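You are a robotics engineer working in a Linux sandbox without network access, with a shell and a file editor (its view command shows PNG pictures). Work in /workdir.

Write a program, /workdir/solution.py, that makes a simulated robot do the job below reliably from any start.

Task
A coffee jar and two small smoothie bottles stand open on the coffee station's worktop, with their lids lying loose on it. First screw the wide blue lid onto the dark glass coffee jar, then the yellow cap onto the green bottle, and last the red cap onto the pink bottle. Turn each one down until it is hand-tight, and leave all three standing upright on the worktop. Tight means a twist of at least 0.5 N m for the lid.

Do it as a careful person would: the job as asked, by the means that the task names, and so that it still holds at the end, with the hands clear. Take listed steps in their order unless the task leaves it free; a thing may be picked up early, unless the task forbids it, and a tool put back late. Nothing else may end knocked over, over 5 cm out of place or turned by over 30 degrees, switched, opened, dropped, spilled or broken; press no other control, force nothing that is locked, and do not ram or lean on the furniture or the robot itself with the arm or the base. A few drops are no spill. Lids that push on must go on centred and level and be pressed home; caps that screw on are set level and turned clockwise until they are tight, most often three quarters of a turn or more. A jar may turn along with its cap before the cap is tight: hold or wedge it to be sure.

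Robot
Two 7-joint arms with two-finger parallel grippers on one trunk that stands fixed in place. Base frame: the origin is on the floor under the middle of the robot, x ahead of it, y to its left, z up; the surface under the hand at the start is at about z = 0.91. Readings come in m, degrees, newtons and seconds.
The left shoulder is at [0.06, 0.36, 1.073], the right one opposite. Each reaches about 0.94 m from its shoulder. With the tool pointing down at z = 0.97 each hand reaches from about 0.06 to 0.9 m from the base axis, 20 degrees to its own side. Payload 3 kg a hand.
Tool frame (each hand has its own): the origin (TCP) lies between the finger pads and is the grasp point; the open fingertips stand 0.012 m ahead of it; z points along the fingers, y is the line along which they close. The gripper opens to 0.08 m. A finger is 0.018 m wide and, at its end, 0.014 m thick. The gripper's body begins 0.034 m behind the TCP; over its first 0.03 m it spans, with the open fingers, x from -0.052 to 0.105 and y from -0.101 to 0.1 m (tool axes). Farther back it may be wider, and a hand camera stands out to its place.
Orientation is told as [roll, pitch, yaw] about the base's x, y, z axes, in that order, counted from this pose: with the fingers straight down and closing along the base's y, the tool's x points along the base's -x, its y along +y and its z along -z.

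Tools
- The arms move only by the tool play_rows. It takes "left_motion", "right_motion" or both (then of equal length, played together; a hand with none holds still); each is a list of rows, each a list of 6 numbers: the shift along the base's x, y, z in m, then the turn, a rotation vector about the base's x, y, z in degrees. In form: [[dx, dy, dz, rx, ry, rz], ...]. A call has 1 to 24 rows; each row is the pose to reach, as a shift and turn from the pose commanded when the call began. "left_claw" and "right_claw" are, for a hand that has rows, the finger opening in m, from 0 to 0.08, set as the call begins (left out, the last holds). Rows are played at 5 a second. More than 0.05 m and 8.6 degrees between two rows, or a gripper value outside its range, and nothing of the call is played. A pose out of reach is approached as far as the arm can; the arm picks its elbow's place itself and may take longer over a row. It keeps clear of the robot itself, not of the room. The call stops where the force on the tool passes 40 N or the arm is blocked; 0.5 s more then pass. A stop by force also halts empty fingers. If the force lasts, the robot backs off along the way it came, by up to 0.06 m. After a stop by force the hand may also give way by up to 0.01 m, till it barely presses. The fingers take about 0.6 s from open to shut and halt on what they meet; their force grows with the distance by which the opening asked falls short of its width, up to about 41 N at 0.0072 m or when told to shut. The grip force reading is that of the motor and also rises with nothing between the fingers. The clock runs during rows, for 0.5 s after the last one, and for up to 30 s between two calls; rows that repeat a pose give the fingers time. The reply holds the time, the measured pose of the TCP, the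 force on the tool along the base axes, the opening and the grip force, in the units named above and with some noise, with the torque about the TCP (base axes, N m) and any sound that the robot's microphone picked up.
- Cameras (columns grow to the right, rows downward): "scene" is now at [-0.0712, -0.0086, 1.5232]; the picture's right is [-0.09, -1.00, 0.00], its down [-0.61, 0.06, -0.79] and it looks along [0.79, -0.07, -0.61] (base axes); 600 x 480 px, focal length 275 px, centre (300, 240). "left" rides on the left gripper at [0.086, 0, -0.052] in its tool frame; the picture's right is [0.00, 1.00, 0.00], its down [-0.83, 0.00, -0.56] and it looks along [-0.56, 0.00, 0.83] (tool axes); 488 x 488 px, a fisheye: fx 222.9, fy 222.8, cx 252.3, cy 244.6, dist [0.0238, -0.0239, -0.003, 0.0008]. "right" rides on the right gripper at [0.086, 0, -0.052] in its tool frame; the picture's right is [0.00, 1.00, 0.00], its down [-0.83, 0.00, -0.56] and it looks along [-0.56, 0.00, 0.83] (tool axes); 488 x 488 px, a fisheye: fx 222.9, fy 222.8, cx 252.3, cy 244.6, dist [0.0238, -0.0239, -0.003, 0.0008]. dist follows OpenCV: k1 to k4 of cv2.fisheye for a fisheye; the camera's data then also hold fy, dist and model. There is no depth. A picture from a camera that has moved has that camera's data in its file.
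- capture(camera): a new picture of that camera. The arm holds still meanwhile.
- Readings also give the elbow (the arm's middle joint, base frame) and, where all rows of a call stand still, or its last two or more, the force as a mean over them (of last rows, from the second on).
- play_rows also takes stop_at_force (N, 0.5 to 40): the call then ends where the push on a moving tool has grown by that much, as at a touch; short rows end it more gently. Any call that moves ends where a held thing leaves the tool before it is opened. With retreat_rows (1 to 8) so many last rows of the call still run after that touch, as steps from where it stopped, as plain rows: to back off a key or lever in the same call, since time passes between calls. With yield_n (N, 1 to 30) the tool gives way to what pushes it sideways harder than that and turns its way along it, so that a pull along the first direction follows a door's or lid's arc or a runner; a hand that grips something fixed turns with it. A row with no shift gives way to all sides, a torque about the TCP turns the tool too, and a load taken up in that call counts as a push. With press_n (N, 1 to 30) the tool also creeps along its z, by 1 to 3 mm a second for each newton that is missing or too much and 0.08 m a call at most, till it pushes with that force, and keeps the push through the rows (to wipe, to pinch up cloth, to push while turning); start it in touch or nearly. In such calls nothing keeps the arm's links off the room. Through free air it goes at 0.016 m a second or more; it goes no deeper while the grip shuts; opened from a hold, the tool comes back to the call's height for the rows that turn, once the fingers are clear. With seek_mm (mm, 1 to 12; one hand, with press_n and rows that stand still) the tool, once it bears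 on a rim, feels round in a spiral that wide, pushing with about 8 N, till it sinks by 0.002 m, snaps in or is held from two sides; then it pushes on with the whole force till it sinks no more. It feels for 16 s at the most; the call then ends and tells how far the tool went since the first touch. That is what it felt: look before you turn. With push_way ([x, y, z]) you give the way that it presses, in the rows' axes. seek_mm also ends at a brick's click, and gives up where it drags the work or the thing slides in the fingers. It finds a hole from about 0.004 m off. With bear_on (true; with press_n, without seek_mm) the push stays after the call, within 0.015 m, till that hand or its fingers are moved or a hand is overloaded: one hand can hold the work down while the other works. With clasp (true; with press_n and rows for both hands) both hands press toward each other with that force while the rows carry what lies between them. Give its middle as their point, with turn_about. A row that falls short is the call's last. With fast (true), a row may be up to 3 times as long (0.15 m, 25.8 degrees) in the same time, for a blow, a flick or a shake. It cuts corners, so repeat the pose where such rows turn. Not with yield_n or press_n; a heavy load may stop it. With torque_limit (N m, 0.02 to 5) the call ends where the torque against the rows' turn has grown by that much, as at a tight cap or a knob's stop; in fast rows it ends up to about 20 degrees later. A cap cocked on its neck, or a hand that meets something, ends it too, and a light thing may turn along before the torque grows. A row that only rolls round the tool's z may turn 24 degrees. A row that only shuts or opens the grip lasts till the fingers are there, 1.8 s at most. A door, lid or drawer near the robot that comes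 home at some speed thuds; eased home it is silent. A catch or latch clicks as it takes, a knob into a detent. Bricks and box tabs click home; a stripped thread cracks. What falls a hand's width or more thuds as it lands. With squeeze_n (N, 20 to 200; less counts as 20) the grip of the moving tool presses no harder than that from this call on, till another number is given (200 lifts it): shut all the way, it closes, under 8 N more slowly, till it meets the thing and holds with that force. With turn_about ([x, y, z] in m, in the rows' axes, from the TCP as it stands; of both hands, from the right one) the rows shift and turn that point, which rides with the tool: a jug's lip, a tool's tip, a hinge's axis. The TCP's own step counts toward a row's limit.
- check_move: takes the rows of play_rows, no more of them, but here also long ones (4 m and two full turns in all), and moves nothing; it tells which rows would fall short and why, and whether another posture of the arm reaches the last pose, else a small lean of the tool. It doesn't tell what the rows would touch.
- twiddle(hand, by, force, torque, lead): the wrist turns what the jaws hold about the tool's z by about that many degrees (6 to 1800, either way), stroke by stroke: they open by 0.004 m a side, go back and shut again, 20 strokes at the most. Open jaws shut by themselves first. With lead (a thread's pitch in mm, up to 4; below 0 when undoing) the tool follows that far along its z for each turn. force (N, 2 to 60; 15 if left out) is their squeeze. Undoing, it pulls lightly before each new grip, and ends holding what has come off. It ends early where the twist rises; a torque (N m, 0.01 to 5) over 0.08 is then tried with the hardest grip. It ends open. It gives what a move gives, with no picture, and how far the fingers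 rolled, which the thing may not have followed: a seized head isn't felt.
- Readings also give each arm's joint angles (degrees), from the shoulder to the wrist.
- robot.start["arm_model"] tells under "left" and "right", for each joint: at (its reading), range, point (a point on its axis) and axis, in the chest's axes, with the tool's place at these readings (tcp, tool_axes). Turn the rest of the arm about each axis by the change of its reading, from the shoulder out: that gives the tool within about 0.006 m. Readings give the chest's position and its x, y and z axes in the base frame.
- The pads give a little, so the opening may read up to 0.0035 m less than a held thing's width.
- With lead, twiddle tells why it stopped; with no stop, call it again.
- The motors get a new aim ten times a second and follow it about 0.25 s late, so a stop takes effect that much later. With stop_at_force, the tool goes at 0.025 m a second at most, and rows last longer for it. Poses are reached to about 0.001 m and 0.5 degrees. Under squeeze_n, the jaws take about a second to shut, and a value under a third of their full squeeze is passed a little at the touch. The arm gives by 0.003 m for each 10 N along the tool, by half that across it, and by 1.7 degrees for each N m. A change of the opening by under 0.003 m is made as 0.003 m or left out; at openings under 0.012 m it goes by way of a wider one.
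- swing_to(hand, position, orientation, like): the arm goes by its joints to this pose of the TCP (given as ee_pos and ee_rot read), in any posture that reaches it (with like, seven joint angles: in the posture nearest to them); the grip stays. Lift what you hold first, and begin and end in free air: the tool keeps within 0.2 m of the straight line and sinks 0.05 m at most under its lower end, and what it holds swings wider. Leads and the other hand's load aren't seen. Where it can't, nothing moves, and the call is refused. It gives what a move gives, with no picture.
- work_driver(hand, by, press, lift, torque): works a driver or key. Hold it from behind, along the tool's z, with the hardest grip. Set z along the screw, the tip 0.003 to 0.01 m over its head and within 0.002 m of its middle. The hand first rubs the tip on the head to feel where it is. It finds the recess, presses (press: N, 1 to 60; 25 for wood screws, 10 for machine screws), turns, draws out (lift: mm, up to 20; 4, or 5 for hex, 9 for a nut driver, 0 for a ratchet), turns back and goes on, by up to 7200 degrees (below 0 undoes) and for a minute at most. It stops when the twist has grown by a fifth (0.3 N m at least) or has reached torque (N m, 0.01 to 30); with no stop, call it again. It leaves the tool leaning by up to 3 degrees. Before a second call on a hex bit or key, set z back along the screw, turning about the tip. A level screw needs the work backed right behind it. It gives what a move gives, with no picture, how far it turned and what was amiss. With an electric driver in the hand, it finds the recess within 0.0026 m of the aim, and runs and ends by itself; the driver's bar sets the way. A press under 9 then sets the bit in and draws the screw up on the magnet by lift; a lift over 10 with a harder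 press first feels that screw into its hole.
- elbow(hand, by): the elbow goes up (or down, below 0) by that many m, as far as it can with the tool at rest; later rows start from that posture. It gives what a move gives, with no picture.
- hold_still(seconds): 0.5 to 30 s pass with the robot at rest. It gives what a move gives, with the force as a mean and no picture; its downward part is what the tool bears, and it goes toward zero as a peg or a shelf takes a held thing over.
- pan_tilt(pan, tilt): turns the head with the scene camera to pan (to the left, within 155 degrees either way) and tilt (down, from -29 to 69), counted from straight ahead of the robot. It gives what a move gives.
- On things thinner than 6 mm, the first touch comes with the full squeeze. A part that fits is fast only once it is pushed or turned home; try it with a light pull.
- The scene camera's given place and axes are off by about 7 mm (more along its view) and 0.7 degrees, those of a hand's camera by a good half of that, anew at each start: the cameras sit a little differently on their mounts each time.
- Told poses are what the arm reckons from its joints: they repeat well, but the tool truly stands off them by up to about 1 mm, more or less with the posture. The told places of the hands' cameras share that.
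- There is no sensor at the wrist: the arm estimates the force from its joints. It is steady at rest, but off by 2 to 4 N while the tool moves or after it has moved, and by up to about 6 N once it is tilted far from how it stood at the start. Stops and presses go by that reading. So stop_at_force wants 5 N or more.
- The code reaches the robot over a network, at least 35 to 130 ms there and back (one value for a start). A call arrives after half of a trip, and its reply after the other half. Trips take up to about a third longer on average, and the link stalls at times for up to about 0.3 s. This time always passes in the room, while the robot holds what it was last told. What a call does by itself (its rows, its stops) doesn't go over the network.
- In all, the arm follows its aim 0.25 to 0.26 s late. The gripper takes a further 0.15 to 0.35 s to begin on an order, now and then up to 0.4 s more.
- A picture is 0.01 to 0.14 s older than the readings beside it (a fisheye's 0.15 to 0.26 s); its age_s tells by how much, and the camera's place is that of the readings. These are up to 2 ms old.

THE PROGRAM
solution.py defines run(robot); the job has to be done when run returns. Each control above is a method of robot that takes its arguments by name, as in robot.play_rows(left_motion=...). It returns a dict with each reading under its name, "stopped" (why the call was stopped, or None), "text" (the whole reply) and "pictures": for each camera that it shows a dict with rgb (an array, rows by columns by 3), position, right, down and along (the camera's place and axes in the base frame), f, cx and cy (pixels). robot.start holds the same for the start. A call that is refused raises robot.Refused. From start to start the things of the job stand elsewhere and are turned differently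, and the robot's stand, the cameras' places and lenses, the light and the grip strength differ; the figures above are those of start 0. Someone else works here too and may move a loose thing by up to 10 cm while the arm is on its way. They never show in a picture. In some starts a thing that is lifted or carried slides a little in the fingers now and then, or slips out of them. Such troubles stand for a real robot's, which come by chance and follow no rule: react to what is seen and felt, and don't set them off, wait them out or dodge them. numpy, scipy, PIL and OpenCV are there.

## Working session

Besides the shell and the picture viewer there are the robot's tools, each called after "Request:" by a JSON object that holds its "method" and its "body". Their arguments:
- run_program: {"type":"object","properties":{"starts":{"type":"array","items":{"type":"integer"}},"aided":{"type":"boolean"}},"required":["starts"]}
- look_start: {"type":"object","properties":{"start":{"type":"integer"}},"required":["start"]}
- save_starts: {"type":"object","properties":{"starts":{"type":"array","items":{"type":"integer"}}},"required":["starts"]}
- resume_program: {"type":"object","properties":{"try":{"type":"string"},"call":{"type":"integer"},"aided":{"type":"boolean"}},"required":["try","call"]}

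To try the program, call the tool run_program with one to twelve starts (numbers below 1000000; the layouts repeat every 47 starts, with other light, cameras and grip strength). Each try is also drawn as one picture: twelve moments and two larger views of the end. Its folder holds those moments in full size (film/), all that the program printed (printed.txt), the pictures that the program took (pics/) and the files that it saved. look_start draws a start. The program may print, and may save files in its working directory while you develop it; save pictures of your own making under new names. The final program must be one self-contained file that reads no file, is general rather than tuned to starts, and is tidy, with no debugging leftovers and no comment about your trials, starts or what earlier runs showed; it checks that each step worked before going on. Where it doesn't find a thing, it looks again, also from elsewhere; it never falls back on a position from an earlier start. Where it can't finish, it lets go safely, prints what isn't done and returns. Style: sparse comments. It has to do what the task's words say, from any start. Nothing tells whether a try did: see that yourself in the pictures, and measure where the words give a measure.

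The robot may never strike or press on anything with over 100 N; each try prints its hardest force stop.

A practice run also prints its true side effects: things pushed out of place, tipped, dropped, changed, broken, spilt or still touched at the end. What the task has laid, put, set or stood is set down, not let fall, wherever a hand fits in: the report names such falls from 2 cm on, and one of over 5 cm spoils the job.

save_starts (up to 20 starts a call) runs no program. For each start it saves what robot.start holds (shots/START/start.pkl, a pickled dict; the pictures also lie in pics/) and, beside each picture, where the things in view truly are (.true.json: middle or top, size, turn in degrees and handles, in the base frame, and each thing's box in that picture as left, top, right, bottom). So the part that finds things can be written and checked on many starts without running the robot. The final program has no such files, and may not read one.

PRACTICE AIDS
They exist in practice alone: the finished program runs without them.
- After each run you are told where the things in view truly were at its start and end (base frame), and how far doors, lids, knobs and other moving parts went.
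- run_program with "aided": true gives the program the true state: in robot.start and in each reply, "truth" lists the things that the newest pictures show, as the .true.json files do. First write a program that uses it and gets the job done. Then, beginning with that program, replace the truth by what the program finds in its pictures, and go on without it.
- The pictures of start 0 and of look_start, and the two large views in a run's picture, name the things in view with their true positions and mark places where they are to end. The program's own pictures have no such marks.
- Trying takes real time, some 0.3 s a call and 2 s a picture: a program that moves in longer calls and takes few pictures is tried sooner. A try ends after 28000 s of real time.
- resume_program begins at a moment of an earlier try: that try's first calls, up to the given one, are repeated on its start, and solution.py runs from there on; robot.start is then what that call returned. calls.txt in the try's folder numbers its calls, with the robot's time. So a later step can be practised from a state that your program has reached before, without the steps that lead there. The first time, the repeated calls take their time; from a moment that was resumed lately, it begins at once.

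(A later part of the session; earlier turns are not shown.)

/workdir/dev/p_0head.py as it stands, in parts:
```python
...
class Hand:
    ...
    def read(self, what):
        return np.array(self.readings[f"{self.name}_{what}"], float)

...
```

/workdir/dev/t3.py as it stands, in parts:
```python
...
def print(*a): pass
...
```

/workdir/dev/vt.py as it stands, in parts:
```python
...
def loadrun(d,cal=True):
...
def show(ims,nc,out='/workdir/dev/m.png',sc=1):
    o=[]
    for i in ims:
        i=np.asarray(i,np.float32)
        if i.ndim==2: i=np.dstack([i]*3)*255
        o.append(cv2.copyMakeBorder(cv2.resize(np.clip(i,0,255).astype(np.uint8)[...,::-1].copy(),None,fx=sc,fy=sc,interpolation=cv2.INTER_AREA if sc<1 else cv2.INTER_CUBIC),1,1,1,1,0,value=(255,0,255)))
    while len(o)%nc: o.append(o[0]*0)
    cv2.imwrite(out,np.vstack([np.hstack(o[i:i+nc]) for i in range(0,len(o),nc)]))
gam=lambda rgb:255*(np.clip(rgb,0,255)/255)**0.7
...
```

```bash
cd /workdir && cat dev/p_4job.py && cat dev/d_log.py dev/d_trutheyes.py
```

```text
HOPS = 0.0014 * np.array([(0, 0), (1, 0), (-1, 0), (2, 0), (-2, 0), (0.5, 0.9), (0.5, -0.9), (-0.5, 0.9), (-0.5, -0.9),
                          (3, 0), (-3, 0), (1.5, 0.9), (1.5, -0.9), (-1.5, 0.9), (-1.5, -0.9)])
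HOLDING_POSTURE = (25, 10, 22, 130, -125, 65, -30)
LIGHT, HARD = 22, 200
TWIST = 0.8
PITCH = 0.0045
STROKE = 45


def yaw_and_lean(rot):
    return np.degrees([np.arctan2(-rot[0, 1], rot[1, 1]), np.arccos(min(1, -rot[2, 2]))])


class Job:
    def __init__(self, robot):
        readings = dict(robot.start)
        self.hands = [Hand(robot, readings, name) for name in SIDE]
        self.pairs = [(Thing("coffee jar", JAR), Thing("blue lid", LID)),
                      (Thing("green bottle", BOTTLE), Thing("yellow cap", CAP)),
                      (Thing("pink bottle", BOTTLE), Thing("red cap", CAP))]
        self.things = [thing for pair in self.pairs for thing in pair]
        self.eyes = Eyes(robot, self.hands, self.things)

    def travel(self, hand, xy, rot, claw=None, height=None):
        """Takes the hand over everything to above xy, along the front of the worktop."""
        height = travel_height(rot) if height is None else height
        start, front = hand.pos, self.eyes.edge + 0.13
        leave = above(start[:2], max(travel_height(hand.rot), start[2] - TOP))
        lane = [above([min(point[0], front), point[1]], max(height, leave[2] - TOP)) for point in (start, xy)]
        turns = np.linspace(yaw_and_lean(hand.rot), yaw_and_lean(rot), 5)
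        poses = [(leave, hand.rot), *zip(np.linspace(*lane, 5), [downward(*angles) for angles in turns]), (above(xy, height), rot)]
        stopped = hand.follow(poses, claw=claw)
        if stopped:
            raise Setback(f"the {hand.name} hand was stopped on its way: {stopped}")

    def park(self, hand):
        place = np.array([0.45, 0.45 * hand.side])
        if norm(hand.pos[:2] - place) > 0.02:
            self.travel(hand, place, TOOL_DOWN, height=0.34)

    def take(self, hand, thing, rot):
        """Grips the thing from above, where it is seen to be."""
        self.park(next(other for other in self.hands if other is not hand))
        self.travel(hand, thing.xy, rot, wide(thing.shape))
        height = grip_height(thing.shape, rot)
        self.eyes.confirm(hand, thing)
        if thing.height < 0.1:
            if hand.feel(above(thing.xy, 0.06), rot, force=9):
                raise Setback(f"something is in the way over the {thing.name}")
            self.eyes.confirm(hand, thing)
        hand.feel(above(thing.xy, height + 0.02), rot)
        hand.feel(above(thing.xy, height), rot, step=0.003)
        if hand.pos[2] > TOP + height + 0.004:
            raise Setback(f"the fingers did not get down round the {thing.name}")
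        hand.settle(above(thing.xy, height), rot)
        self.grasp(hand, thing, thing.shape.width, HARD if thing.height > 0.1 else LIGHT)

    @staticmethod
    def grasp(hand, thing, width, squeeze):
        if abs(hand.grip(0, squeeze_n=squeeze) - width) > 0.004:
            print("   width", hand.width) #D
            raise Setback(f"the {thing.name} is not well between the fingers")

    def carry(self, carry):
        """Moves a thing just clear of the worktop, so that a slip does no harm; ends early if it drags."""
        thing, hand, rot, path = carry
        self.take(hand, thing, rot)
        self.T("took", hand, thing) #D
        thing.xy, height, rest = hand.pos[:2], hand.pos[2] - TOP, hand.read("mean force")[2]
        hand.go(above(thing.xy, height + LIFT), rot)
        for xy in path[:1:-2][::-1]:
            stopped = hand.feel(above(xy, height + LIFT), rot, force=10)
            self.L("%.1f" % (hand.read("force")[2] - rest)) #D
            if stopped or thing.height > 0.1 and hand.read("force")[2] > rest - 0.3:
                self.T("carried DRAG " + str(stopped)[:50], hand, thing) #D
                hand.go(above(thing.xy, height + LIFT), rot, step=0.004)
                break
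            thing.xy = xy
        self.T("carried", hand, thing) #D
        hand.feel(above(thing.xy, height - 0.0005), rot, step=0.002)
        hand.grip(wide(thing.shape))

    def centre(self, hand, vessel):
        """Two crossed grips bring the neck onto the tool's axis, which tells just where it is."""
        normals, offsets = [], []
        for yaw in (-90 * hand.side, 0):
            rot, place = downward(yaw), above(vessel.xy, vessel.shape.grip)
            if normals:
                hand.go(place, rot)
                hand.settle(place, rot)
                self.grasp(hand, vessel, vessel.shape.width, HARD)
            else:
                self.take(hand, vessel, rot)
            hand.follow([(place + 0.003 * UP, rot), (place, rot)], step=0.0015)
            normals.append(hand.rot[:2, 1])
            offsets.append(hand.rot[:, 1] @ (hand.pos - TOP * UP))
            self.T("centre", hand, vessel) #D
            hand.grip(wide(vessel.shape))
        vessel.xy = np.linalg.solve(normals, offsets)
        self.T("centred", hand, vessel) #D

    def seat(self, hand, vessel, rim):
        """Tries places over the rim till the cap in the hand sinks onto the thread."""
        sink, hops = FITS[vessel.shape].sink, list(HOPS)
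        hand.feel(above(vessel.xy, rim + 0.003), TOOL_DOWN, step=0.003, force=6)
        for _ in range(len(HOPS) + 6):
            if not hops or hand.width < 0.03:
                break
            xy = vessel.xy + hops.pop(0)
            hand.go(above(hand.pos[:2], max(rim + 0.003, hand.pos[2] - TOP + 0.001)), TOOL_DOWN)
            hand.settle(above(xy, hand.pos[2] - TOP), TOOL_DOWN)
            hand.feel(above(xy, rim - sink - 0.002), TOOL_DOWN, step=0.0015, force=6)
            touch = hand.pos[2] - TOP
            self.T("hop %s %.1f" % ((xy - vessel.xy) * 1000, 1000 * (touch - rim)), hand, vessel) #D
            if touch < rim - 0.6 * sink:
                return True
            if touch > rim + 0.002:
                rim, hops = touch, list(HOPS)
        return False

    def set_on(self, hand, vessel, cap, yaw):
        """Sets the cap on the vessel, or else puts it back."""
        self.take(hand, cap, downward(yaw))
        self.T("took", hand, cap) #D
        height, seated = hand.pos[2] - TOP, False
        try:
            self.travel(hand, vessel.xy, TOOL_DOWN)
            self.T("over", hand, cap) #D
            seated = self.seat(hand, vessel, vessel.height + height)
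        finally:
            if not seated and hand.width > 0.03:
                self.travel(hand, cap.xy, downward(yaw))
                hand.feel(above(cap.xy, height - 0.001), downward(yaw), step=0.003)
            hand.grip(wide(cap.shape))
        if not seated:
            raise Setback(f"the {cap.name} did not go onto the {vessel.name}")
        self.things.remove(cap)
        vessel.shape = FITS[vessel.shape].shut

    def hold(self, hand, vessel):
        """Grips the vessel from the front."""
        fit, rot = FITS[vessel.shape], level(0)
        before = np.array([self.eyes.edge - 0.06, vessel.xy[1]])
        place = above(vessel.xy - [fit.back, 0], HOLD_HEIGHT)
        stopped = (hand.swing(above(before, 0.3), rot, HOLDING_POSTURE)
                   or hand.follow([(above(before, 0.09), rot), (above(before, HOLD_HEIGHT + 0.002), rot)], claw=OPEN)
                   or hand.feel(place - [0.06, 0, -0.002], rot, force=9))
        hand.settle(place - [0.06, 0, 0], rot)
        stopped = stopped or hand.feel(place, rot, step=0.004, force=8)
        if stopped:
            raise Setback(f"the {hand.name} hand did not get round the {vessel.name}: {stopped}")
        hand.settle(place, rot)
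        self.grasp(hand, vessel, fit.waist, HARD)
        self.T("holds", hand, vessel) #D

    def let_go(self, hand):
        """Takes the holding hand back to its resting place."""
        hand.grip(OPEN)
        before = np.array([self.eyes.edge - 0.06, hand.pos[1]])
        if hand.feel(np.r_[before, hand.pos[2] + 0.001], level(0), force=8):
            raise Setback("holder stuck")
        hand.go(above(before, 0.3), level(0))
        hand.swing(above([0.45, 0.45 * hand.side], 0.34), TOOL_DOWN, (30, -10, 10, 110, 0, 80, 0))

    def tighten(self, turner, holder, vessel, cap):
        """Turns the cap stroke by stroke till the holding hand feels it tight."""
        place = above(vessel.xy, vessel.shape.grip + 0.003)
        self.travel(turner, vessel.xy, downward(STROKE), wide(cap.shape))
        if turner.feel(place, downward(STROKE), step=0.004):
            raise Setback(f"the fingers did not get down round the {cap.name}")
        turned = 0
        for _ in range(8):
            turner.go(place, downward(STROKE))
            turner.settle(place, downward(STROKE))
            self.grasp(turner, cap, cap.shape.width, HARD)
            rest, twist, angle, firm = holder.read("ft_torque")[2], 0, 0, 0
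            turner.play([[0, 0, -0.0008, 0, 0, 0]])
            while twist < TWIST and firm < 24 and angle < 2 * STROKE + (10 if firm else 0):
                step = 9 if twist < 0.2 else 3
                if turner.play([[0, 0, -PITCH * part / 360, 0, 0, -part] for part in (step / 2, step)]):
                    raise Setback(f"the hand was stopped while it turned the {cap.name}")
                twist = rest - holder.read("ft_torque")[2]
                angle, firm = angle + step, firm + step if twist > 0.6 else 0
                self.L("%d:%.2f" % (turned + angle, twist)) #D
            turned += angle
            place, loaded = turner.pos, holder.read("ft_torque")[2]
            turner.grip(wide(cap.shape))
            self.T("stroke drop %.2f" % (holder.read("ft_torque")[2] - loaded), turner, cap) #D
            if holder.read("ft_torque")[2] - loaded > 0.6:
                self.T("tight %.0f %.2f" % (turned, twist), turner, cap) #D
                return
        raise Setback(f"the {cap.name} does not get tight")

    def close(self, vessel, cap):
        for _ in range(40):
            plan, first = Planner(self.hands, self.things, self.eyes.hull, self.eyes.edge).next_step(vessel, cap)
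            if first is None and len(plan.carry.path) < 3:
                break
            self.carry(first or plan.carry)
        else:
            raise Setback(f"the {vessel.name} does not get to a clear place")
        self.centre(plan.turner, vessel)
        if cap in self.things:
            self.set_on(plan.turner, vessel, cap, plan.yaw)
        self.park(plan.turner)
        self.hold(plan.holder, vessel)
        self.tighten(plan.turner, plan.holder, vessel, cap)
        self.withdraw()
        self.T("done", plan.holder, vessel) #D

    def withdraw(self):
        """Lets go and takes both hands to their resting places, the upper one first."""
        for hand in sorted(self.hands, key=lambda hand: hand.rot[2, 2]):
            if hand.rot[2, 2] > -0.5:
                self.let_go(hand)
            elif hand.read("grasp_force") > 5:
                hand.grip(min(OPEN, hand.width + 0.02))
            self.park(hand)


def run(robot):
    job = Job(robot)
    left, fresh, setbacks = list(job.pairs), False, 0
    while left and setbacks < 12:
        try:
            if not fresh:
                job.withdraw()
                job.eyes.survey()
                fresh = True
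            job.close(*left[0])
            left.pop(0)
        except (Setback, robot.Refused) as setback:
            print("SETBACK", setback)
            fresh, setbacks = False, setbacks + 1
    if left:
        job.withdraw()
        print("Not done:", ", ".join(f"the {cap.name} on the {vessel.name}" for vessel, cap in left))


def _T(self, tag, hand, thing):
    o = ''
    if 'truth' in hand.readings:
        T = [t for t in hand.readings['truth'] if t['name'] in ('lid', 'coffee jar', 'smoothie bottle')]
        if TRUTH(tag): T = [t for t in hand.robot.capture(camera=hand.name)['truth'] if t['name'] in ('lid', 'coffee jar', 'smoothie bottle')]
        else: T = []
        o = ' '.join('%s%s y%d t%d' % (t['name'][0], np.round(1000 * (t['centre'] - hand.pos), 1), t['yaw'], t['tilt']) for t in T if norm(t['centre'][:2] - hand.pos[:2]) < 0.03)
    print('%4.0f %s %s %s p%s F%s w%.1f/%.0f %s' % (hand.readings['t'], hand.name[0], thing.name[:3], tag, np.round(hand.pos * 1000, 1), hand.read('force'), hand.width * 1000, hand.read('grasp_force'), o))
Job.T = _T
TRUTH = lambda tag: tag.split()[0] in ('carried', 'centred', 'over', 'hop', 'holds', 'tight', 'took')
np.set_printoptions(suppress=True, linewidth=200, formatter={'float': lambda v: '%g' % round(v, 4)})
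Job.L = lambda self, text: print(text, end=' ')
_log, _print = open('log.txt', 'w'), print
def print(*a, **k):
    _print(*a, **k, file=_log, flush=True)
    if str(a[0]).startswith(('SETBACK', 'Not done')): _print(*a)


class Eyes:
    def __init__(self, robot, hands, things):
        self.robot, self.things, self.edge = robot, things, 0.5
        self.rng = np.random.default_rng(0)
    def truth(self, cam):
        return [t for t in self.robot.capture(camera=cam)['truth'] if t['name'] in ('lid', 'coffee jar', 'smoothie bottle')]
    def survey(self):
        if self.things[0].xy is not None:
            T = self.truth('scene')
            for thing in self.things:
                C = [np.array(t['centre'][:2]) for t in T if (t['size'][2] > .1) == (thing.height > .1) and abs(t['size'][0] - 2 * thing.radius) < 0.012]
                if C: thing.xy = min(C, key=lambda c: norm(c - thing.xy))
            return
        T = list({tuple(t['centre']): t for t in self.truth('scene') + self.robot.start['truth'] + self.truth('right') if t['name'] in ('lid', 'coffee jar', 'smoothie bottle')}.values())
        lid = [t for t in T if t['name'] == 'lid' and t['size'][0] > .05][0]['centre']
        self.edge = edge = lid[0] - 0.075; dy = lid[1] + 0.22
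        b = sorted([t['centre'] for t in T if t['name'] == 'smoothie bottle'], key=lambda c: c[1])
        for t, c in zip(self.things, ([t for t in T if t['name'] == 'coffee jar'][0]['centre'], lid, b[0], (edge + .065, dy - .09), b[1], (edge + .065, dy + .1))): t.xy = np.array(c[:2])
        self.hull = true_hull(edge, dy)
    def confirm(self, hand, thing):
        T = [t for t in self.truth(hand.name) if (t['size'][2] > .1) == (thing.height > .1)]
        c = min((np.array(t['centre'][:2]) for t in T), key=lambda c: norm(c - thing.xy))
        if norm(c - thing.xy) > 0.012: raise Setback(f'{thing.name} MOVED {thing.xy} {c}')
        thing.xy = c + self.rng.normal(0, 0.001, 2)
```

```bash
cd /workdir && for f in vt t9 t10 t6 t13 t8; do echo "=== $f"; cat dev/$f.py; done
```

```text
=== vt
import sys,pickle,time,glob
exec(open('/workdir/dev/p_0head.py').read()); exec(open('/workdir/dev/p_1view.py').read())
np.set_printoptions(precision=4,suppress=True,linewidth=200)
class FakeHand(Hand):
    def __init__(s,rd,name): s.readings,s.name,s.side=rd,name,SIDE[name]
def loadrun(d,cal=True):
    import os
    D=pickle.load(open(d+'/views.pkl','rb'))
    mounts={'left':np.zeros(6),'right':np.zeros(6)}
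    V=[]
    for v in D['views']:
        w=View(v['pic'],mounts[v['cam']],FakeHand(v['rd'],v['cam'])); w.tag=v['tag']; w.truth=v['truth']; w.rd=v['rd']; w.cam=v['cam']; V.append(w)
    if cal:
        if os.path.exists(d+'/mounts.npy'): mounts['left'][:],mounts['right'][:]=np.load(d+'/mounts.npy')
        else:
            calibrate([v for v in V if v.tag in('start','survey')],list(mounts.values())); np.save(d+'/mounts.npy',list(mounts.values()))
    T={tuple(t['centre']):t for v in V for t in v.truth if t['name'] in('lid','coffee jar','smoothie bottle')}.values()
    by=lambda f: sorted([np.array(t['centre'][:2]) for t in T if f(t)],key=lambda c:c[1])
    b=by(lambda t:t['name']=='smoothie bottle'); l=by(lambda t:t['name']=='lid')
    D['true']={'coffee jar':by(lambda t:t['name']=='coffee jar')[0],'blue lid':l[0],'green bottle':b[0],'yellow cap':l[1],'pink bottle':b[1],'red cap':l[2]}
    return D,mounts,V
RUNS=sorted(glob.glob('/workdir/runs/010_*'))
def show(ims,nc,out='/workdir/dev/m.png',sc=1):
    o=[]
    for i in ims:
        i=np.asarray(i,np.float32)
        if i.ndim==2: i=np.dstack([i]*3)*255
        o.append(cv2.copyMakeBorder(cv2.resize(np.clip(i,0,255).astype(np.uint8)[...,::-1].copy(),None,fx=sc,fy=sc,interpolation=cv2.INTER_AREA if sc<1 else cv2.INTER_CUBIC),1,1,1,1,0,value=(255,0,255)))
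    while len(o)%nc: o.append(o[0]*0)
    cv2.imwrite(out,np.vstack([np.hstack(o[i:i+nc]) for i in range(0,len(o),nc)]))
gam=lambda rgb:255*(np.clip(rgb,0,255)/255)**0.7
top=lambda m:m[::-1,::-1]
=== t9
exec(open('/workdir/dev/vt.py').read())
PLAN=GRID[::2,::2]
def ramp(x,a,b): return np.clip((x-a)/(b-a),0,1).astype(np.float32)
def ground(S):
    G=[v.grain() for v in S]
    g=np.clip(np.array([a for a,_ in G]),-.1,.1); w=np.array([b for _,b in G],np.float32)
    W=w.copy()
    for _ in range(3):
        tot=(g*W).sum(0); n=W.sum(0)
        like=np.array([likeness(g[k],(tot-g[k]*W[k])/(n-W[k]+0.2),3.0) for k in range(len(S))])*w
        W=np.clip((like-0.3)/0.5,0.02,1)*w
    ref=tot/(n+0.2)
    rough=cv2.cornerMinEigenVal(ref.astype(np.float32),11)
    out=[]
    for v,l in zip(S,like):
        col=np.log(blur(v.sample(v.rgb,above(GRID,0)),3)+4)
        d=col-np.median(col[l>0.75],0); m=d.mean(-1)
        v.light=np.exp(np.median(col[l>0.75],0))
        out.append((l>0.6)&(norm(d-m[...,None])<0.2)&(m<0.6)&(rough>RO*np.median(rough[n>2])))
    return like,np.array(out),ref,rough
RO=0.3
LEV=np.array([0,0.015,0.026,0.05,0.07,0.09,0.11,0.125,0.152,0.167,0.2,0.24])
def carve(S,seen):
    hull=np.full(GRID_X.shape,0.3,np.float32)
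    for h in LEV[::-1]:
        votes=0
        for v,s in zip(S,seen):
            k=(v.eye[2]-TOP)/(v.eye[2]-TOP-h)
            votes=votes+on_map(s,v.eye[:2]+(GRID-v.eye[:2])*k)
        hull[votes>0.5]=h
    return cv2.medianBlur(hull,5)
if __name__=='__main__':
  ims=[]
  for d in RUNS[:6]:
    D,m,V=loadrun(d)
    S=[v for v in V if v.tag in('start','survey')]
    like,seen,ref,rough=ground(S)
    hull=carve(S,seen)
    im=cv2.applyColorMap((hull/0.3*255).astype(np.uint8),cv2.COLORMAP_TURBO)[...,::-1].copy()
    for n,xy in D['true'].items():
        c=((xy-CORNER)/CELL).astype(int); cv2.circle(im,(c[1],c[0]),{'j':20,'l':16,'b':14,'c':10}[n.split()[1][0]],(255,255,255),1)
    ims.append(top(im)[20:310,:])
  show(ims,3)
=== t10
exec(open('/workdir/dev/t9.py').read().rsplit("if __na"+"me__",1)[0])
exec(open('/workdir/dev/t6.py').read().rsplit("if __na"+"me__",1)[0].split('\n',1)[1])
TINT={'coffee jar':(15,16,.22,.07,.036),'green bottle':(75,20,.4,.08,.022),'pink bottle':(-4,11,.4,.08,.022),'blue lid':(220,15,.4,.026,.031),'yellow cap':(44,10,.65,.015,.019),'red cap':(2,8,.65,.015,.019)}
def member(v,n):
    hue,wid,low=TINT[n][:3]
    H,S,Vv=np.moveaxis(cv2.cvtColor(blur(v.rgb,1.5 if n=='coffee jar' else 0.8)+2,cv2.COLOR_RGB2HSV),-1,0)
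    m=ramp(abs((H-hue+180)%360-180),wid+3,wid-3)*ramp(S,low-.07,low+.07)
    if n=='coffee jar': m*=ramp(Vv/v.light.max(),.8,.55)
    return m
def disc(r):
    k=(np.hypot(*np.indices((41,41))-20)*.004<=r).astype(np.float32); return k/k.sum()
def score(S,n,known):
    h,r=TINT[n][3:]
    num=den=0
    ring=disc(r+.022)*(disc(r+.006)==0); ring/=ring.sum()
    for v in S:
        clear=v.clear.copy()
        for o,xy in known.items():
            clear*=1-v.cover(contour(v,prof(o),xy)[0]+np.r_[xy,0])
        P=above(PLAN,h); ok=v.sample(clear,P)*(norm(P-v.eye)<.65); m=v.sample(member(v,n),P)*ok
        num=num+cv2.filter2D(m,-1,disc(r))-0.6*cv2.filter2D(m,-1,ring); den=den+cv2.filter2D(ok.astype(np.float32),-1,disc(r))
    return num/(den+1)
if __name__=='__main__':
  ims=[]
  for d in RUNS:
    D,m,V=loadrun(d)
    S=[v for v in V if v.tag in('start','survey')]
    like,seen,ref,rough=ground(S); hull=carve(S,seen)[::2,::2]
    known={};o=''
    for n in ('green bottle','pink bottle','coffee jar','blue lid','yellow cap','red cap'):
        s=score(S,n,known)
        if n=='coffee jar':
            ring=disc(.07)*(disc(.05)==0); ring/=ring.sum()
            t=(hull>0.06).astype(np.float32)
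            s0=s; s=s*np.clip(cv2.filter2D(t,-1,disc(.032))-cv2.filter2D(t,-1,ring),0,1)
            if len(ims)<12: ims+=[top(s0)*2,top(s)*2]
        i=np.unravel_index(s.argmax(),s.shape); xy=PLAN[i]
        o+=' | %s %.2f/%.2f %s'%(n[:3],s.max(),(s*(norm(PLAN-xy)>.05)).max(),((xy-D['true'][n])*1000).round())
        if 'c' not in n.split()[1][0] and 'lid' not in n: known[n]=D['true'][n]
    print(d[-7:],o)
  show(ims,4,sc=1.3)
=== t6
exec(open('/workdir/dev/vt.py').read())
PROF={'coffee jar':((0,.006,.062,.072,.085,.11,.131,.163),(.033,.0365,.0367,.0378,.040,.040,.030,.030)),
 'bottle':((0,.004,.085,.12,.126,.127,.134,.135,.148),(.025,.028,.028,.018,.017,.020,.020,.017,.017)),
 'blue lid':((0,.026),(.033,.033)),'cap':((0,.015),(.0205,.0205))}
prof=lambda n:PROF.get(n) or PROF[n.split()[1]]
def contour(view,profile,xy):
    z=np.linspace(0,profile[0][-1],60); r=np.interp(z,*profile)
    H=view.eye[2]-TOP; k=H/(H-z)
    cen=view.eye[:2]+(xy-view.eye[:2])*k[:,None]; rad=r*k
    ways=unit(np.arange(0,360,2.))
    P=cen[:,None]+rad[:,None,None]*ways
    keep=(rad-norm(P[:,:,None]-cen)).max(-1)<1e-5
    i,j=np.nonzero(keep)
    d=P[i,j]-cen[30]; o=np.argsort(np.arctan2(d[:,1],d[:,0])); i,j=i[o],j[o]
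    pts=np.c_[r[i,None]*ways[j],TOP+z[i]]
    px=np.column_stack(view.pixels(pts+np.r_[xy,0]))
    s=np.r_[0,np.cumsum(np.minimum(norm(np.diff(px,axis=0)),3))]
    sel=np.searchsorted(s,np.arange(0,s[-1],1.0)); sel=sel[:len(sel)//SEG*SEG]
    return pts[sel],ways[j][sel]
SEG=10
def edgescore(view,profile,xy,shifts,POW=0.5,DP=1.0,others=None):
    pts,ways=contour(view,profile,xy)
    P=pts+np.r_[xy,0]
    px=np.stack(view.pixels(P),-1)
    J=np.stack([(np.stack(view.pixels(P+1e-3*e),-1)-px)/1e-3 for e in np.eye(3)[:2]],-1)
    tang=np.einsum('nij,nj->ni',J,ways[:,::-1]*[1,-1]); nrm=tang[:,::-1]*[1,-1]/norm(tang)[:,None]
    q=px+np.einsum('nij,sj->sni',J,shifts)
    im=np.log(blur(view.rgb,0.7)+15)
    d=pick(im,*np.moveaxis(q+DP*nrm,-1,0))-pick(im,*np.moveaxis(q-DP*nrm,-1,0))
    clear=view.clear if others is None else view.clear*others
    ok=(pick(cv2.erode(clear,np.ones((9,9))),px[None,:,0],px[None,:,1])[0].reshape(-1,SEG).min(1)>.99)
    d=d.reshape(len(shifts),-1,SEG,3).mean(2)
    m=d.mean(-1); c=norm(d-m[...,None])
    e=np.hypot(m,CW*c)
    return (np.sqrt(e+0.05)*ok).sum(1)
CW=2
g=np.arange(-.006,.00601,.0004); SH=np.stack(np.meshgrid(g,g,indexing='ij'),-1).reshape(-1,2)
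if __name__=='__main__':
  E={}
  for d in RUNS:
    D,m,V=loadrun(d)
    for n,xy in D['true'].items():
        S=[v for v in V if v.tag in('start','survey') and norm(v.eye-above(xy,0))<0.5]
        N=[v for v in V if v.tag.split()[0] in('far','near') and norm(np.array(v.rd[v.cam+'_ee_pos'][:2])-xy)<0.035]
        out=[]
        for W in (S,N[:1],N[1:2]):
            sc=sum(edgescore(v,prof(n),xy,SH) for v in W)
            out+=list(SH[np.argmax(sc)]*1000)
        E.setdefault(n,[]).append(out)
  for n,l in E.items():
    print(n); print(np.array(l).T.round(1))
=== t13
exec(open('/workdir/dev/t11.py').read().rsplit("if __na"+"me__",1)[0])
import os
if os.path.exists('/tmp/jar.pkl'): DATA=pickle.load(open('/tmp/jar.pkl','rb'))
else:
  DATA=[]
  for d in RUNS:
    D,m,V=loadrun(d)
    S=[v for v in V if v.tag in('start','survey')]
    like,seen,ref,rough=ground(S); known=seen.any(0)
    com=np.mean([SH[np.argmax(sum(edgescore(v,prof(n),D['true'][n],SH) for v in S if norm(v.eye-above(D['true'][n],0))<0.5))] for n in ('yellow cap','green bottle','blue lid')],0)
    xy=D['true']['coffee jar']+com
    N=[v for v in V if v.tag.endswith('coffee jar')]
    G=[np.clip(v.grain()[0],-.1,.1) for v in S]; W=np.clip((like-.3)/.5,.02,1)
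    for v in S+N:
        gr,valid=v.grain(); gr=np.clip(gr,-.1,.1)
        if v in S:
            k=S.index(v); oth=[j for j in range(len(S)) if j!=k]
            r=(np.array(G)[oth]*W[oth]).sum(0)/(W[oth].sum(0)+.2); kn=seen[oth].any(0)
        else: r,kn=ref,known; v.light=S[-1].light
        v.gr,v.ref,v.kn=gr.astype(np.float32),r.astype(np.float32),valid&kn
        v.truth=v.rd=None
    DATA.append((xy,[v for v in S if norm(v.eye-above(xy,0.1))<0.45],N,D['true']))
  pickle.dump(DATA,open('/tmp/jar.pkl','wb'))
g=np.arange(-.008,.00801,.0005); SH=np.stack(np.meshgrid(g,g,indexing='ij'),-1).reshape(-1,2)
JP=prof('coffee jar')
def setup(v,xy):
    pts,ways=contour(v,JP,xy); P=pts+np.r_[xy,0]
    px=np.stack(v.pixels(P),-1)
    J=np.stack([(np.stack(v.pixels(P+1e-3*e),-1)-px)/1e-3 for e in np.eye(3)[:2]],-1)
    tang=np.einsum('nij,nj->ni',J,ways[:,::-1]*[1,-1]); tang/=norm(tang)[:,None]; nrm=tang[:,::-1]*[1,-1]
    nrm*=np.sign((nrm*np.einsum('nij,nj->ni',J,ways)).sum(1))[:,None]
    q=px+np.einsum('nij,sj->sni',J,SH)
    ok=pick(cv2.erode(v.clear,np.ones((9,9))),px[None,:,0],px[None,:,1])[0]>.99
    return P,ways,q,tang,nrm,ok,1/norm(np.einsum('nij,nj->ni',J,ways))
def at(im,q): return pick(im,q[...,0],q[...,1])
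def M_orient(v,xy,sig=.8,offs=(0,)):
    P,ways,q,t,n,ok,mpp=setup(v,xy)
    im=np.log(blur(v.rgb.mean(2),sig)+10); gx,gy=cv2.Sobel(im,-1,1,0)/8,cv2.Sobel(im,-1,0,1)/8
    e=gx*gx+gy*gy+0.03**2
    T=np.dstack([(gx*gx-gy*gy)/e,2*gx*gy/e]); n2=np.c_[n[:,0]**2-n[:,1]**2,2*n[:,0]*n[:,1]]
    return sum(((at(T,q+n*(o/mpp)[:,None])*n2).sum(-1)*ok).sum(1) for o in offs)/len(offs)
def M_like(v,xy,s=2,D=(.002,.005)):
    P,ways,q,t,n,ok,mpp=setup(v,xy); G=shadow(v,P); k=((v.eye[2]-TOP)/(v.eye[2]-P[:,2]))[:,None]
    w=(on_map(blur(v.kn,1.5),G+ways*k*.008)[0]>.9)&(on_map(blur(v.kn,1.5),G-ways*k*.008)[0]>.9)&ok
    L=likeness(v.gr,v.ref,s); Q=G+SH[:,None]*k
    return sum((on_map(L,Q+d*ways*k)-on_map(L,Q-d*ways*k))*w for d in D).sum(1)/len(D)
def M_var(v,xy,D=(.0015,.003)):
    P,ways,q,t,n,ok,mpp=setup(v,xy)
    im=np.log(blur(v.rgb.mean(2),.8)+10); f=lambda o:np.log(abs(at(im,o+1.5*t)-at(im,o-1.5*t))+0.04)
    return sum(((f(q+n*(d/mpp)[:,None])-f(q-n*(d/mpp)[:,None]))*ok).sum(1) for d in D)/len(D)
def M_rot(v,xy):
    z=np.arange(.085,.166,.0007); r=np.interp(z,*JP); a=np.degrees(np.arctan2(*(v.eye[:2]-xy)[::-1]))
    P=np.concatenate([xy+r[:,None,None]*unit(a+np.linspace(-75,75,31)),np.broadcast_to(TOP+z[:,None,None],(len(z),31,1))],-1).reshape(-1,3)
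    px=np.stack(v.pixels(P),-1); J=np.stack([(np.stack(v.pixels(P+1e-3*e),-1)-px)/1e-3 for e in np.eye(3)[:2]],-1)
    q=px+np.einsum('nij,sj->sni',J,SH); im=np.log(blur(v.rgb.mean(2),.7)+10); im=np.clip(im-blur(im,2.5),-.15,.15)*v.clear
    return 3e3*(at(im,q).reshape(len(SH),len(z),31).mean(2)**2).sum(1)/mpp_(v,xy)
def mpp_(v,xy): return (norm(v.eye-above(xy,.13))/.15)
MEAS={'seg':lambda v,xy:10*edgescore(v,JP,xy,SH),'or0':M_orient,'or-':lambda v,xy:M_orient(v,xy,offs=(0,-.001,-.002,-.003)),'or1.2':lambda v,xy:M_orient(v,xy,1.3,(0,-.0015,-.003)),'like':M_like,'var':M_var,'var2':lambda v,xy:M_var(v,xy,(.001,.002,.003,.004,.005)),'rot':M_rot}
R={k:[[sum(f(v,xy) for v in W) for W in (S,N[:1],N[1:2])] for xy,S,N,T in DATA] for k,f in MEAS.items()}
pickle.dump(R,open('/tmp/jarR.pkl','wb'))
def rep(name,A):
    a=np.array([[SH[np.argmax(s)] for s in row] for row in A]).reshape(len(A),-1)*1000
    print('%-18s'%name,'mean',a.mean(0).round(1),'sd',a.std(0).round(1),'max',abs(a).max(0), 'contrast',np.mean([r[0].max()-np.median(r[0]) for r in A]).round())
for k in R: rep(k,np.array(R[k]))
for c in (('or-','var2'),('or-','like'),('or-','var2','like'),('or-','var2','like','rot'),('or-','rot'),('or-','var2','seg')): rep('+'.join(c),sum(np.array(R[k]) for k in c))
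=== t8
exec(open('/workdir/dev/vt.py').read())
st=pickle.load(open('/workdir/shots/3/start.pkl','rb'))
for name,side in SIDE.items():
  ch=Chain(st,name)
  for x in (0.55,0.62,0.70):
    for roll in (0,90,-90):
        q=ch.inverse(np.array([0.55,side*0.15,1.2]),TOOL_DOWN,(20,0,10,100,0,80,20))
        goal=turn([0,roll,0])@turn([-90*side,0,0])@TOOL_DOWN
        tw=turn_between(TOOL_DOWN,goal); ok=True
        for k in np.linspace(0,1,20):
            q2=ch.inverse(np.array([0.55+(x-0.55)*k,side*(0.15-0.15*k),1.2]),turn(tw*k)@TOOL_DOWN,q)
            if q2 is None: ok=False;break
            q=q2
        print(name,x,roll,'cam',goal[:,0].round(1),'z',goal[:,2].round(1),ok,round(k,2),q.round(),ch.forward(q)[2][[3,5]].round(2).tolist())
```

```bash
cd /workdir && cat dev/x3.py dev/truthmap.py; ls runs/010_start1 runs/022_start1 shots/3 shots/3/pics; cat runs/022_start1/log.txt | tail -40
```

```text
def run(robot):
    rd = dict(robot.start)
    for k in ('left', 'right'): _print(k, rd[k + '_ee_pos'], rd[k + '_ee_rot'], rd[k + '_joint angles'], rd[k + '_gripper_width'], rd[k+'_elbow'])
    _print(np.array(rd['arm_model']['right']['range']).T)
    for t in robot.capture(camera='right')['truth'] + robot.capture(camera='scene')['truth']:
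        if t['name'] == 'lid': _print({k: v for k, v in t.items() if k in ('centre', 'tilt', 'size', 'upside_down')})


def true_hull(edge, dy):
    """dev only: nominal obstacles"""
    X, Y = GRID[..., 0] - (edge - 0.515), GRID[..., 1] - dy
    h = np.zeros(X.shape, np.float32)
    h[X < 0.515] = 0.001
    def put(m, z): h[m] = np.maximum(h[m], z)
    put((X > 0.6) & (Y < -0.305), 0.02)
    put(np.hypot(X - 0.625, Y - 0.31) < 0.083, 0.05)
    put(np.hypot(X - 0.785, Y - 0.025) < 0.048, 0.12)
    put(np.hypot(X - 0.936, Y + 0.112) < 0.09, 0.3)
    put((X > 0.80) & (Y > 0.17), 0.3)
    put(X > 0.93, 0.3)
    put(np.hypot(X - 0.64, Y - 0.43) < 0.025, 0.05)
    return h
runs/010_start1:
calls.txt
film.png
mounts.npy
printed.txt
solution.py
views.pkl

runs/022_start1:
calls.txt
film.png
log.txt
printed.txt
solution.py

shots/3:
pics
start.pkl

shots/3/pics:
000_left.json
000_left.png
000_left.true.json
000_right.json
000_right.png
000_right.true.json
000_scene.json
000_scene.png
000_scene.true.json
```

```bash
cd /workdir && cat > /tmp/a.py <<'E'
exec(open('/workdir/dev/vt.py').read())
D,m,V=loadrun('/workdir/runs/010_start9')
print([(v.tag,v.cam) for v in V])
print(D.keys(), D['true'])
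show([gam(v.rgb) for v in V if v.tag in('start','survey')],4,sc=0.8)
E
python /tmp/a.py; cat dev/t11.py | head -40; cat dev/x1.py | head -60
```

```text
[('start', 'left'), ('start', 'right'), ('survey', 'left'), ('survey', 'left'), ('survey', 'left'), ('survey', 'left'), ('survey', 'left'), ('survey', 'right'), ('survey', 'right'), ('survey', 'right'), ('survey', 'right'), ('survey', 'right'), ('far lid', 'right'), ('near lid', 'right'), ('far coffee jar', 'right'), ('near coffee jar', 'right'), ('far lid', 'right'), ('near lid', 'right'), ('far smoothie bottle', 'left'), ('near smoothie bottle', 'left'), ('far lid', 'left'), ('near lid', 'left'), ('far smoothie bottle', 'left'), ('near smoothie bottle', 'left')]
dict_keys(['views', 'start', 'true']) {'coffee jar': array([ 0.793, -0.112]), 'blue lid': array([ 0.59, -0.22]), 'green bottle': array([0.664, 0.034]), 'yellow cap': array([ 0.58, -0.09]), 'pink bottle': array([0.749, 0.178]), 'red cap': array([0.58, 0.1 ])}
exec(open('/workdir/dev/t10.py').read().rsplit("if __na"+"me__",1)[0])
def shadow(v,P): 
    return v.eye[:2]+(P[...,:2]-v.eye[:2])*((v.eye[2]-TOP)/(v.eye[2]-P[...,2:]))
def likescore(v,layer,profile,xy,shifts,D=(0.001,0.003,0.005)):
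    pts,ways=contour(v,profile,xy); pts,ways=pts[::2],ways[::2]
    P=pts+np.r_[xy,0]; G=shadow(v,P); k=(v.eye[2]-TOP)/(v.eye[2]-P[:,2])
    wt=k/np.hypot(1,0*k)
    Q=G+shifts[:,None]*k[:,None]
    return sum(on_map(layer,Q+d*ways*k[:,None])-on_map(layer,Q-d*ways*k[:,None]) for d in D).sum(1)/len(D)
if __name__=='__main__':
  E={}
  g=np.arange(-.008,.00801,.0005); SH=np.stack(np.meshgrid(g,g,indexing='ij'),-1).reshape(-1,2)
  for d in RUNS:
    D,m,V=loadrun(d)
    S=[v for v in V if v.tag in('start','survey')]
    like,seen,ref,rough=ground(S)
    known=seen.any(0)
    com=np.mean([SH[np.argmax(sum(edgescore(v,prof(n),D['true'][n],SH) for v in S if norm(v.eye-above(D['true'][n],0))<0.5))] for n in ('yellow cap','green bottle','blue lid')],0)
    n='coffee jar'; xy=D['true'][n]+com
    N=[v for v in V if v.tag.split()[0] in('far','near') and norm(np.array(v.rd[v.cam+'_ee_pos'][:2])-xy)<0.04]
    for v in S+N:
        gr,valid=v.grain(); gr=np.clip(gr,-.1,.1)
        if v in S:
            k=S.index(v); oth=[j for j in range(len(S)) if j!=k]
            W=np.clip((like[oth]-.3)/.5,.02,1); r=(np.array([np.clip(S[j].grain()[0],-.1,.1) for j in oth])*W).sum(0)/(W.sum(0)+.2); kn=seen[oth].any(0)
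        else: r,kn=ref,known
        v.lay={s:(likeness(gr,r,s)-0.4)*valid*kn for s in (1.2,2,3)}
    for s in (1.2,2,3):
      for DD in ((.002,),(.001,.003,.005),(.002,.005,.008,.011)):
        out=[]
        for W in (S,N[:1],N[1:2]):
            sc=sum(likescore(v,v.lay[s],prof(n),xy,SH,DD) for v in W)
            out+=list(SH[np.argmax(sc)]*1000)
        E.setdefault((s,DD),[]).append(out)
  for n,l in E.items():
    a=np.array(l); print(n,'mean',a.mean(0).round(1),'sd',a.std(0).round(1))
  print(np.array(E[(2,(.001,.003,.005))]).T)

def run(robot):
    rd = dict(robot.start); L, R = [Hand(robot, rd, n) for n in SIDE]
    np.set_printoptions(suppress=True, linewidth=200, formatter={'float': lambda v: '%g' % round(v, 4)})
    def show(tag):
        o = [(np.round(1000 * (t['centre'] - L.pos), 1), t['tilt']) for t in robot.capture(camera='left')['truth'] if t['name'] == 'smoothie bottle' and norm(t['centre'][:2] - L.pos[:2]) < 0.05]
        print(tag, rd.get('t'), L.pos * 1000, L.width, L.read('force'), L.read('ft_torque'), o)
    show('took'); p = L.pos
    L.go(p + UP * 0.006); show('up')
    for k in range(1, 9):
        L.feel(p + [-0.016 * k, 0, 0.006], step=0.006, force=10); show(k)
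```

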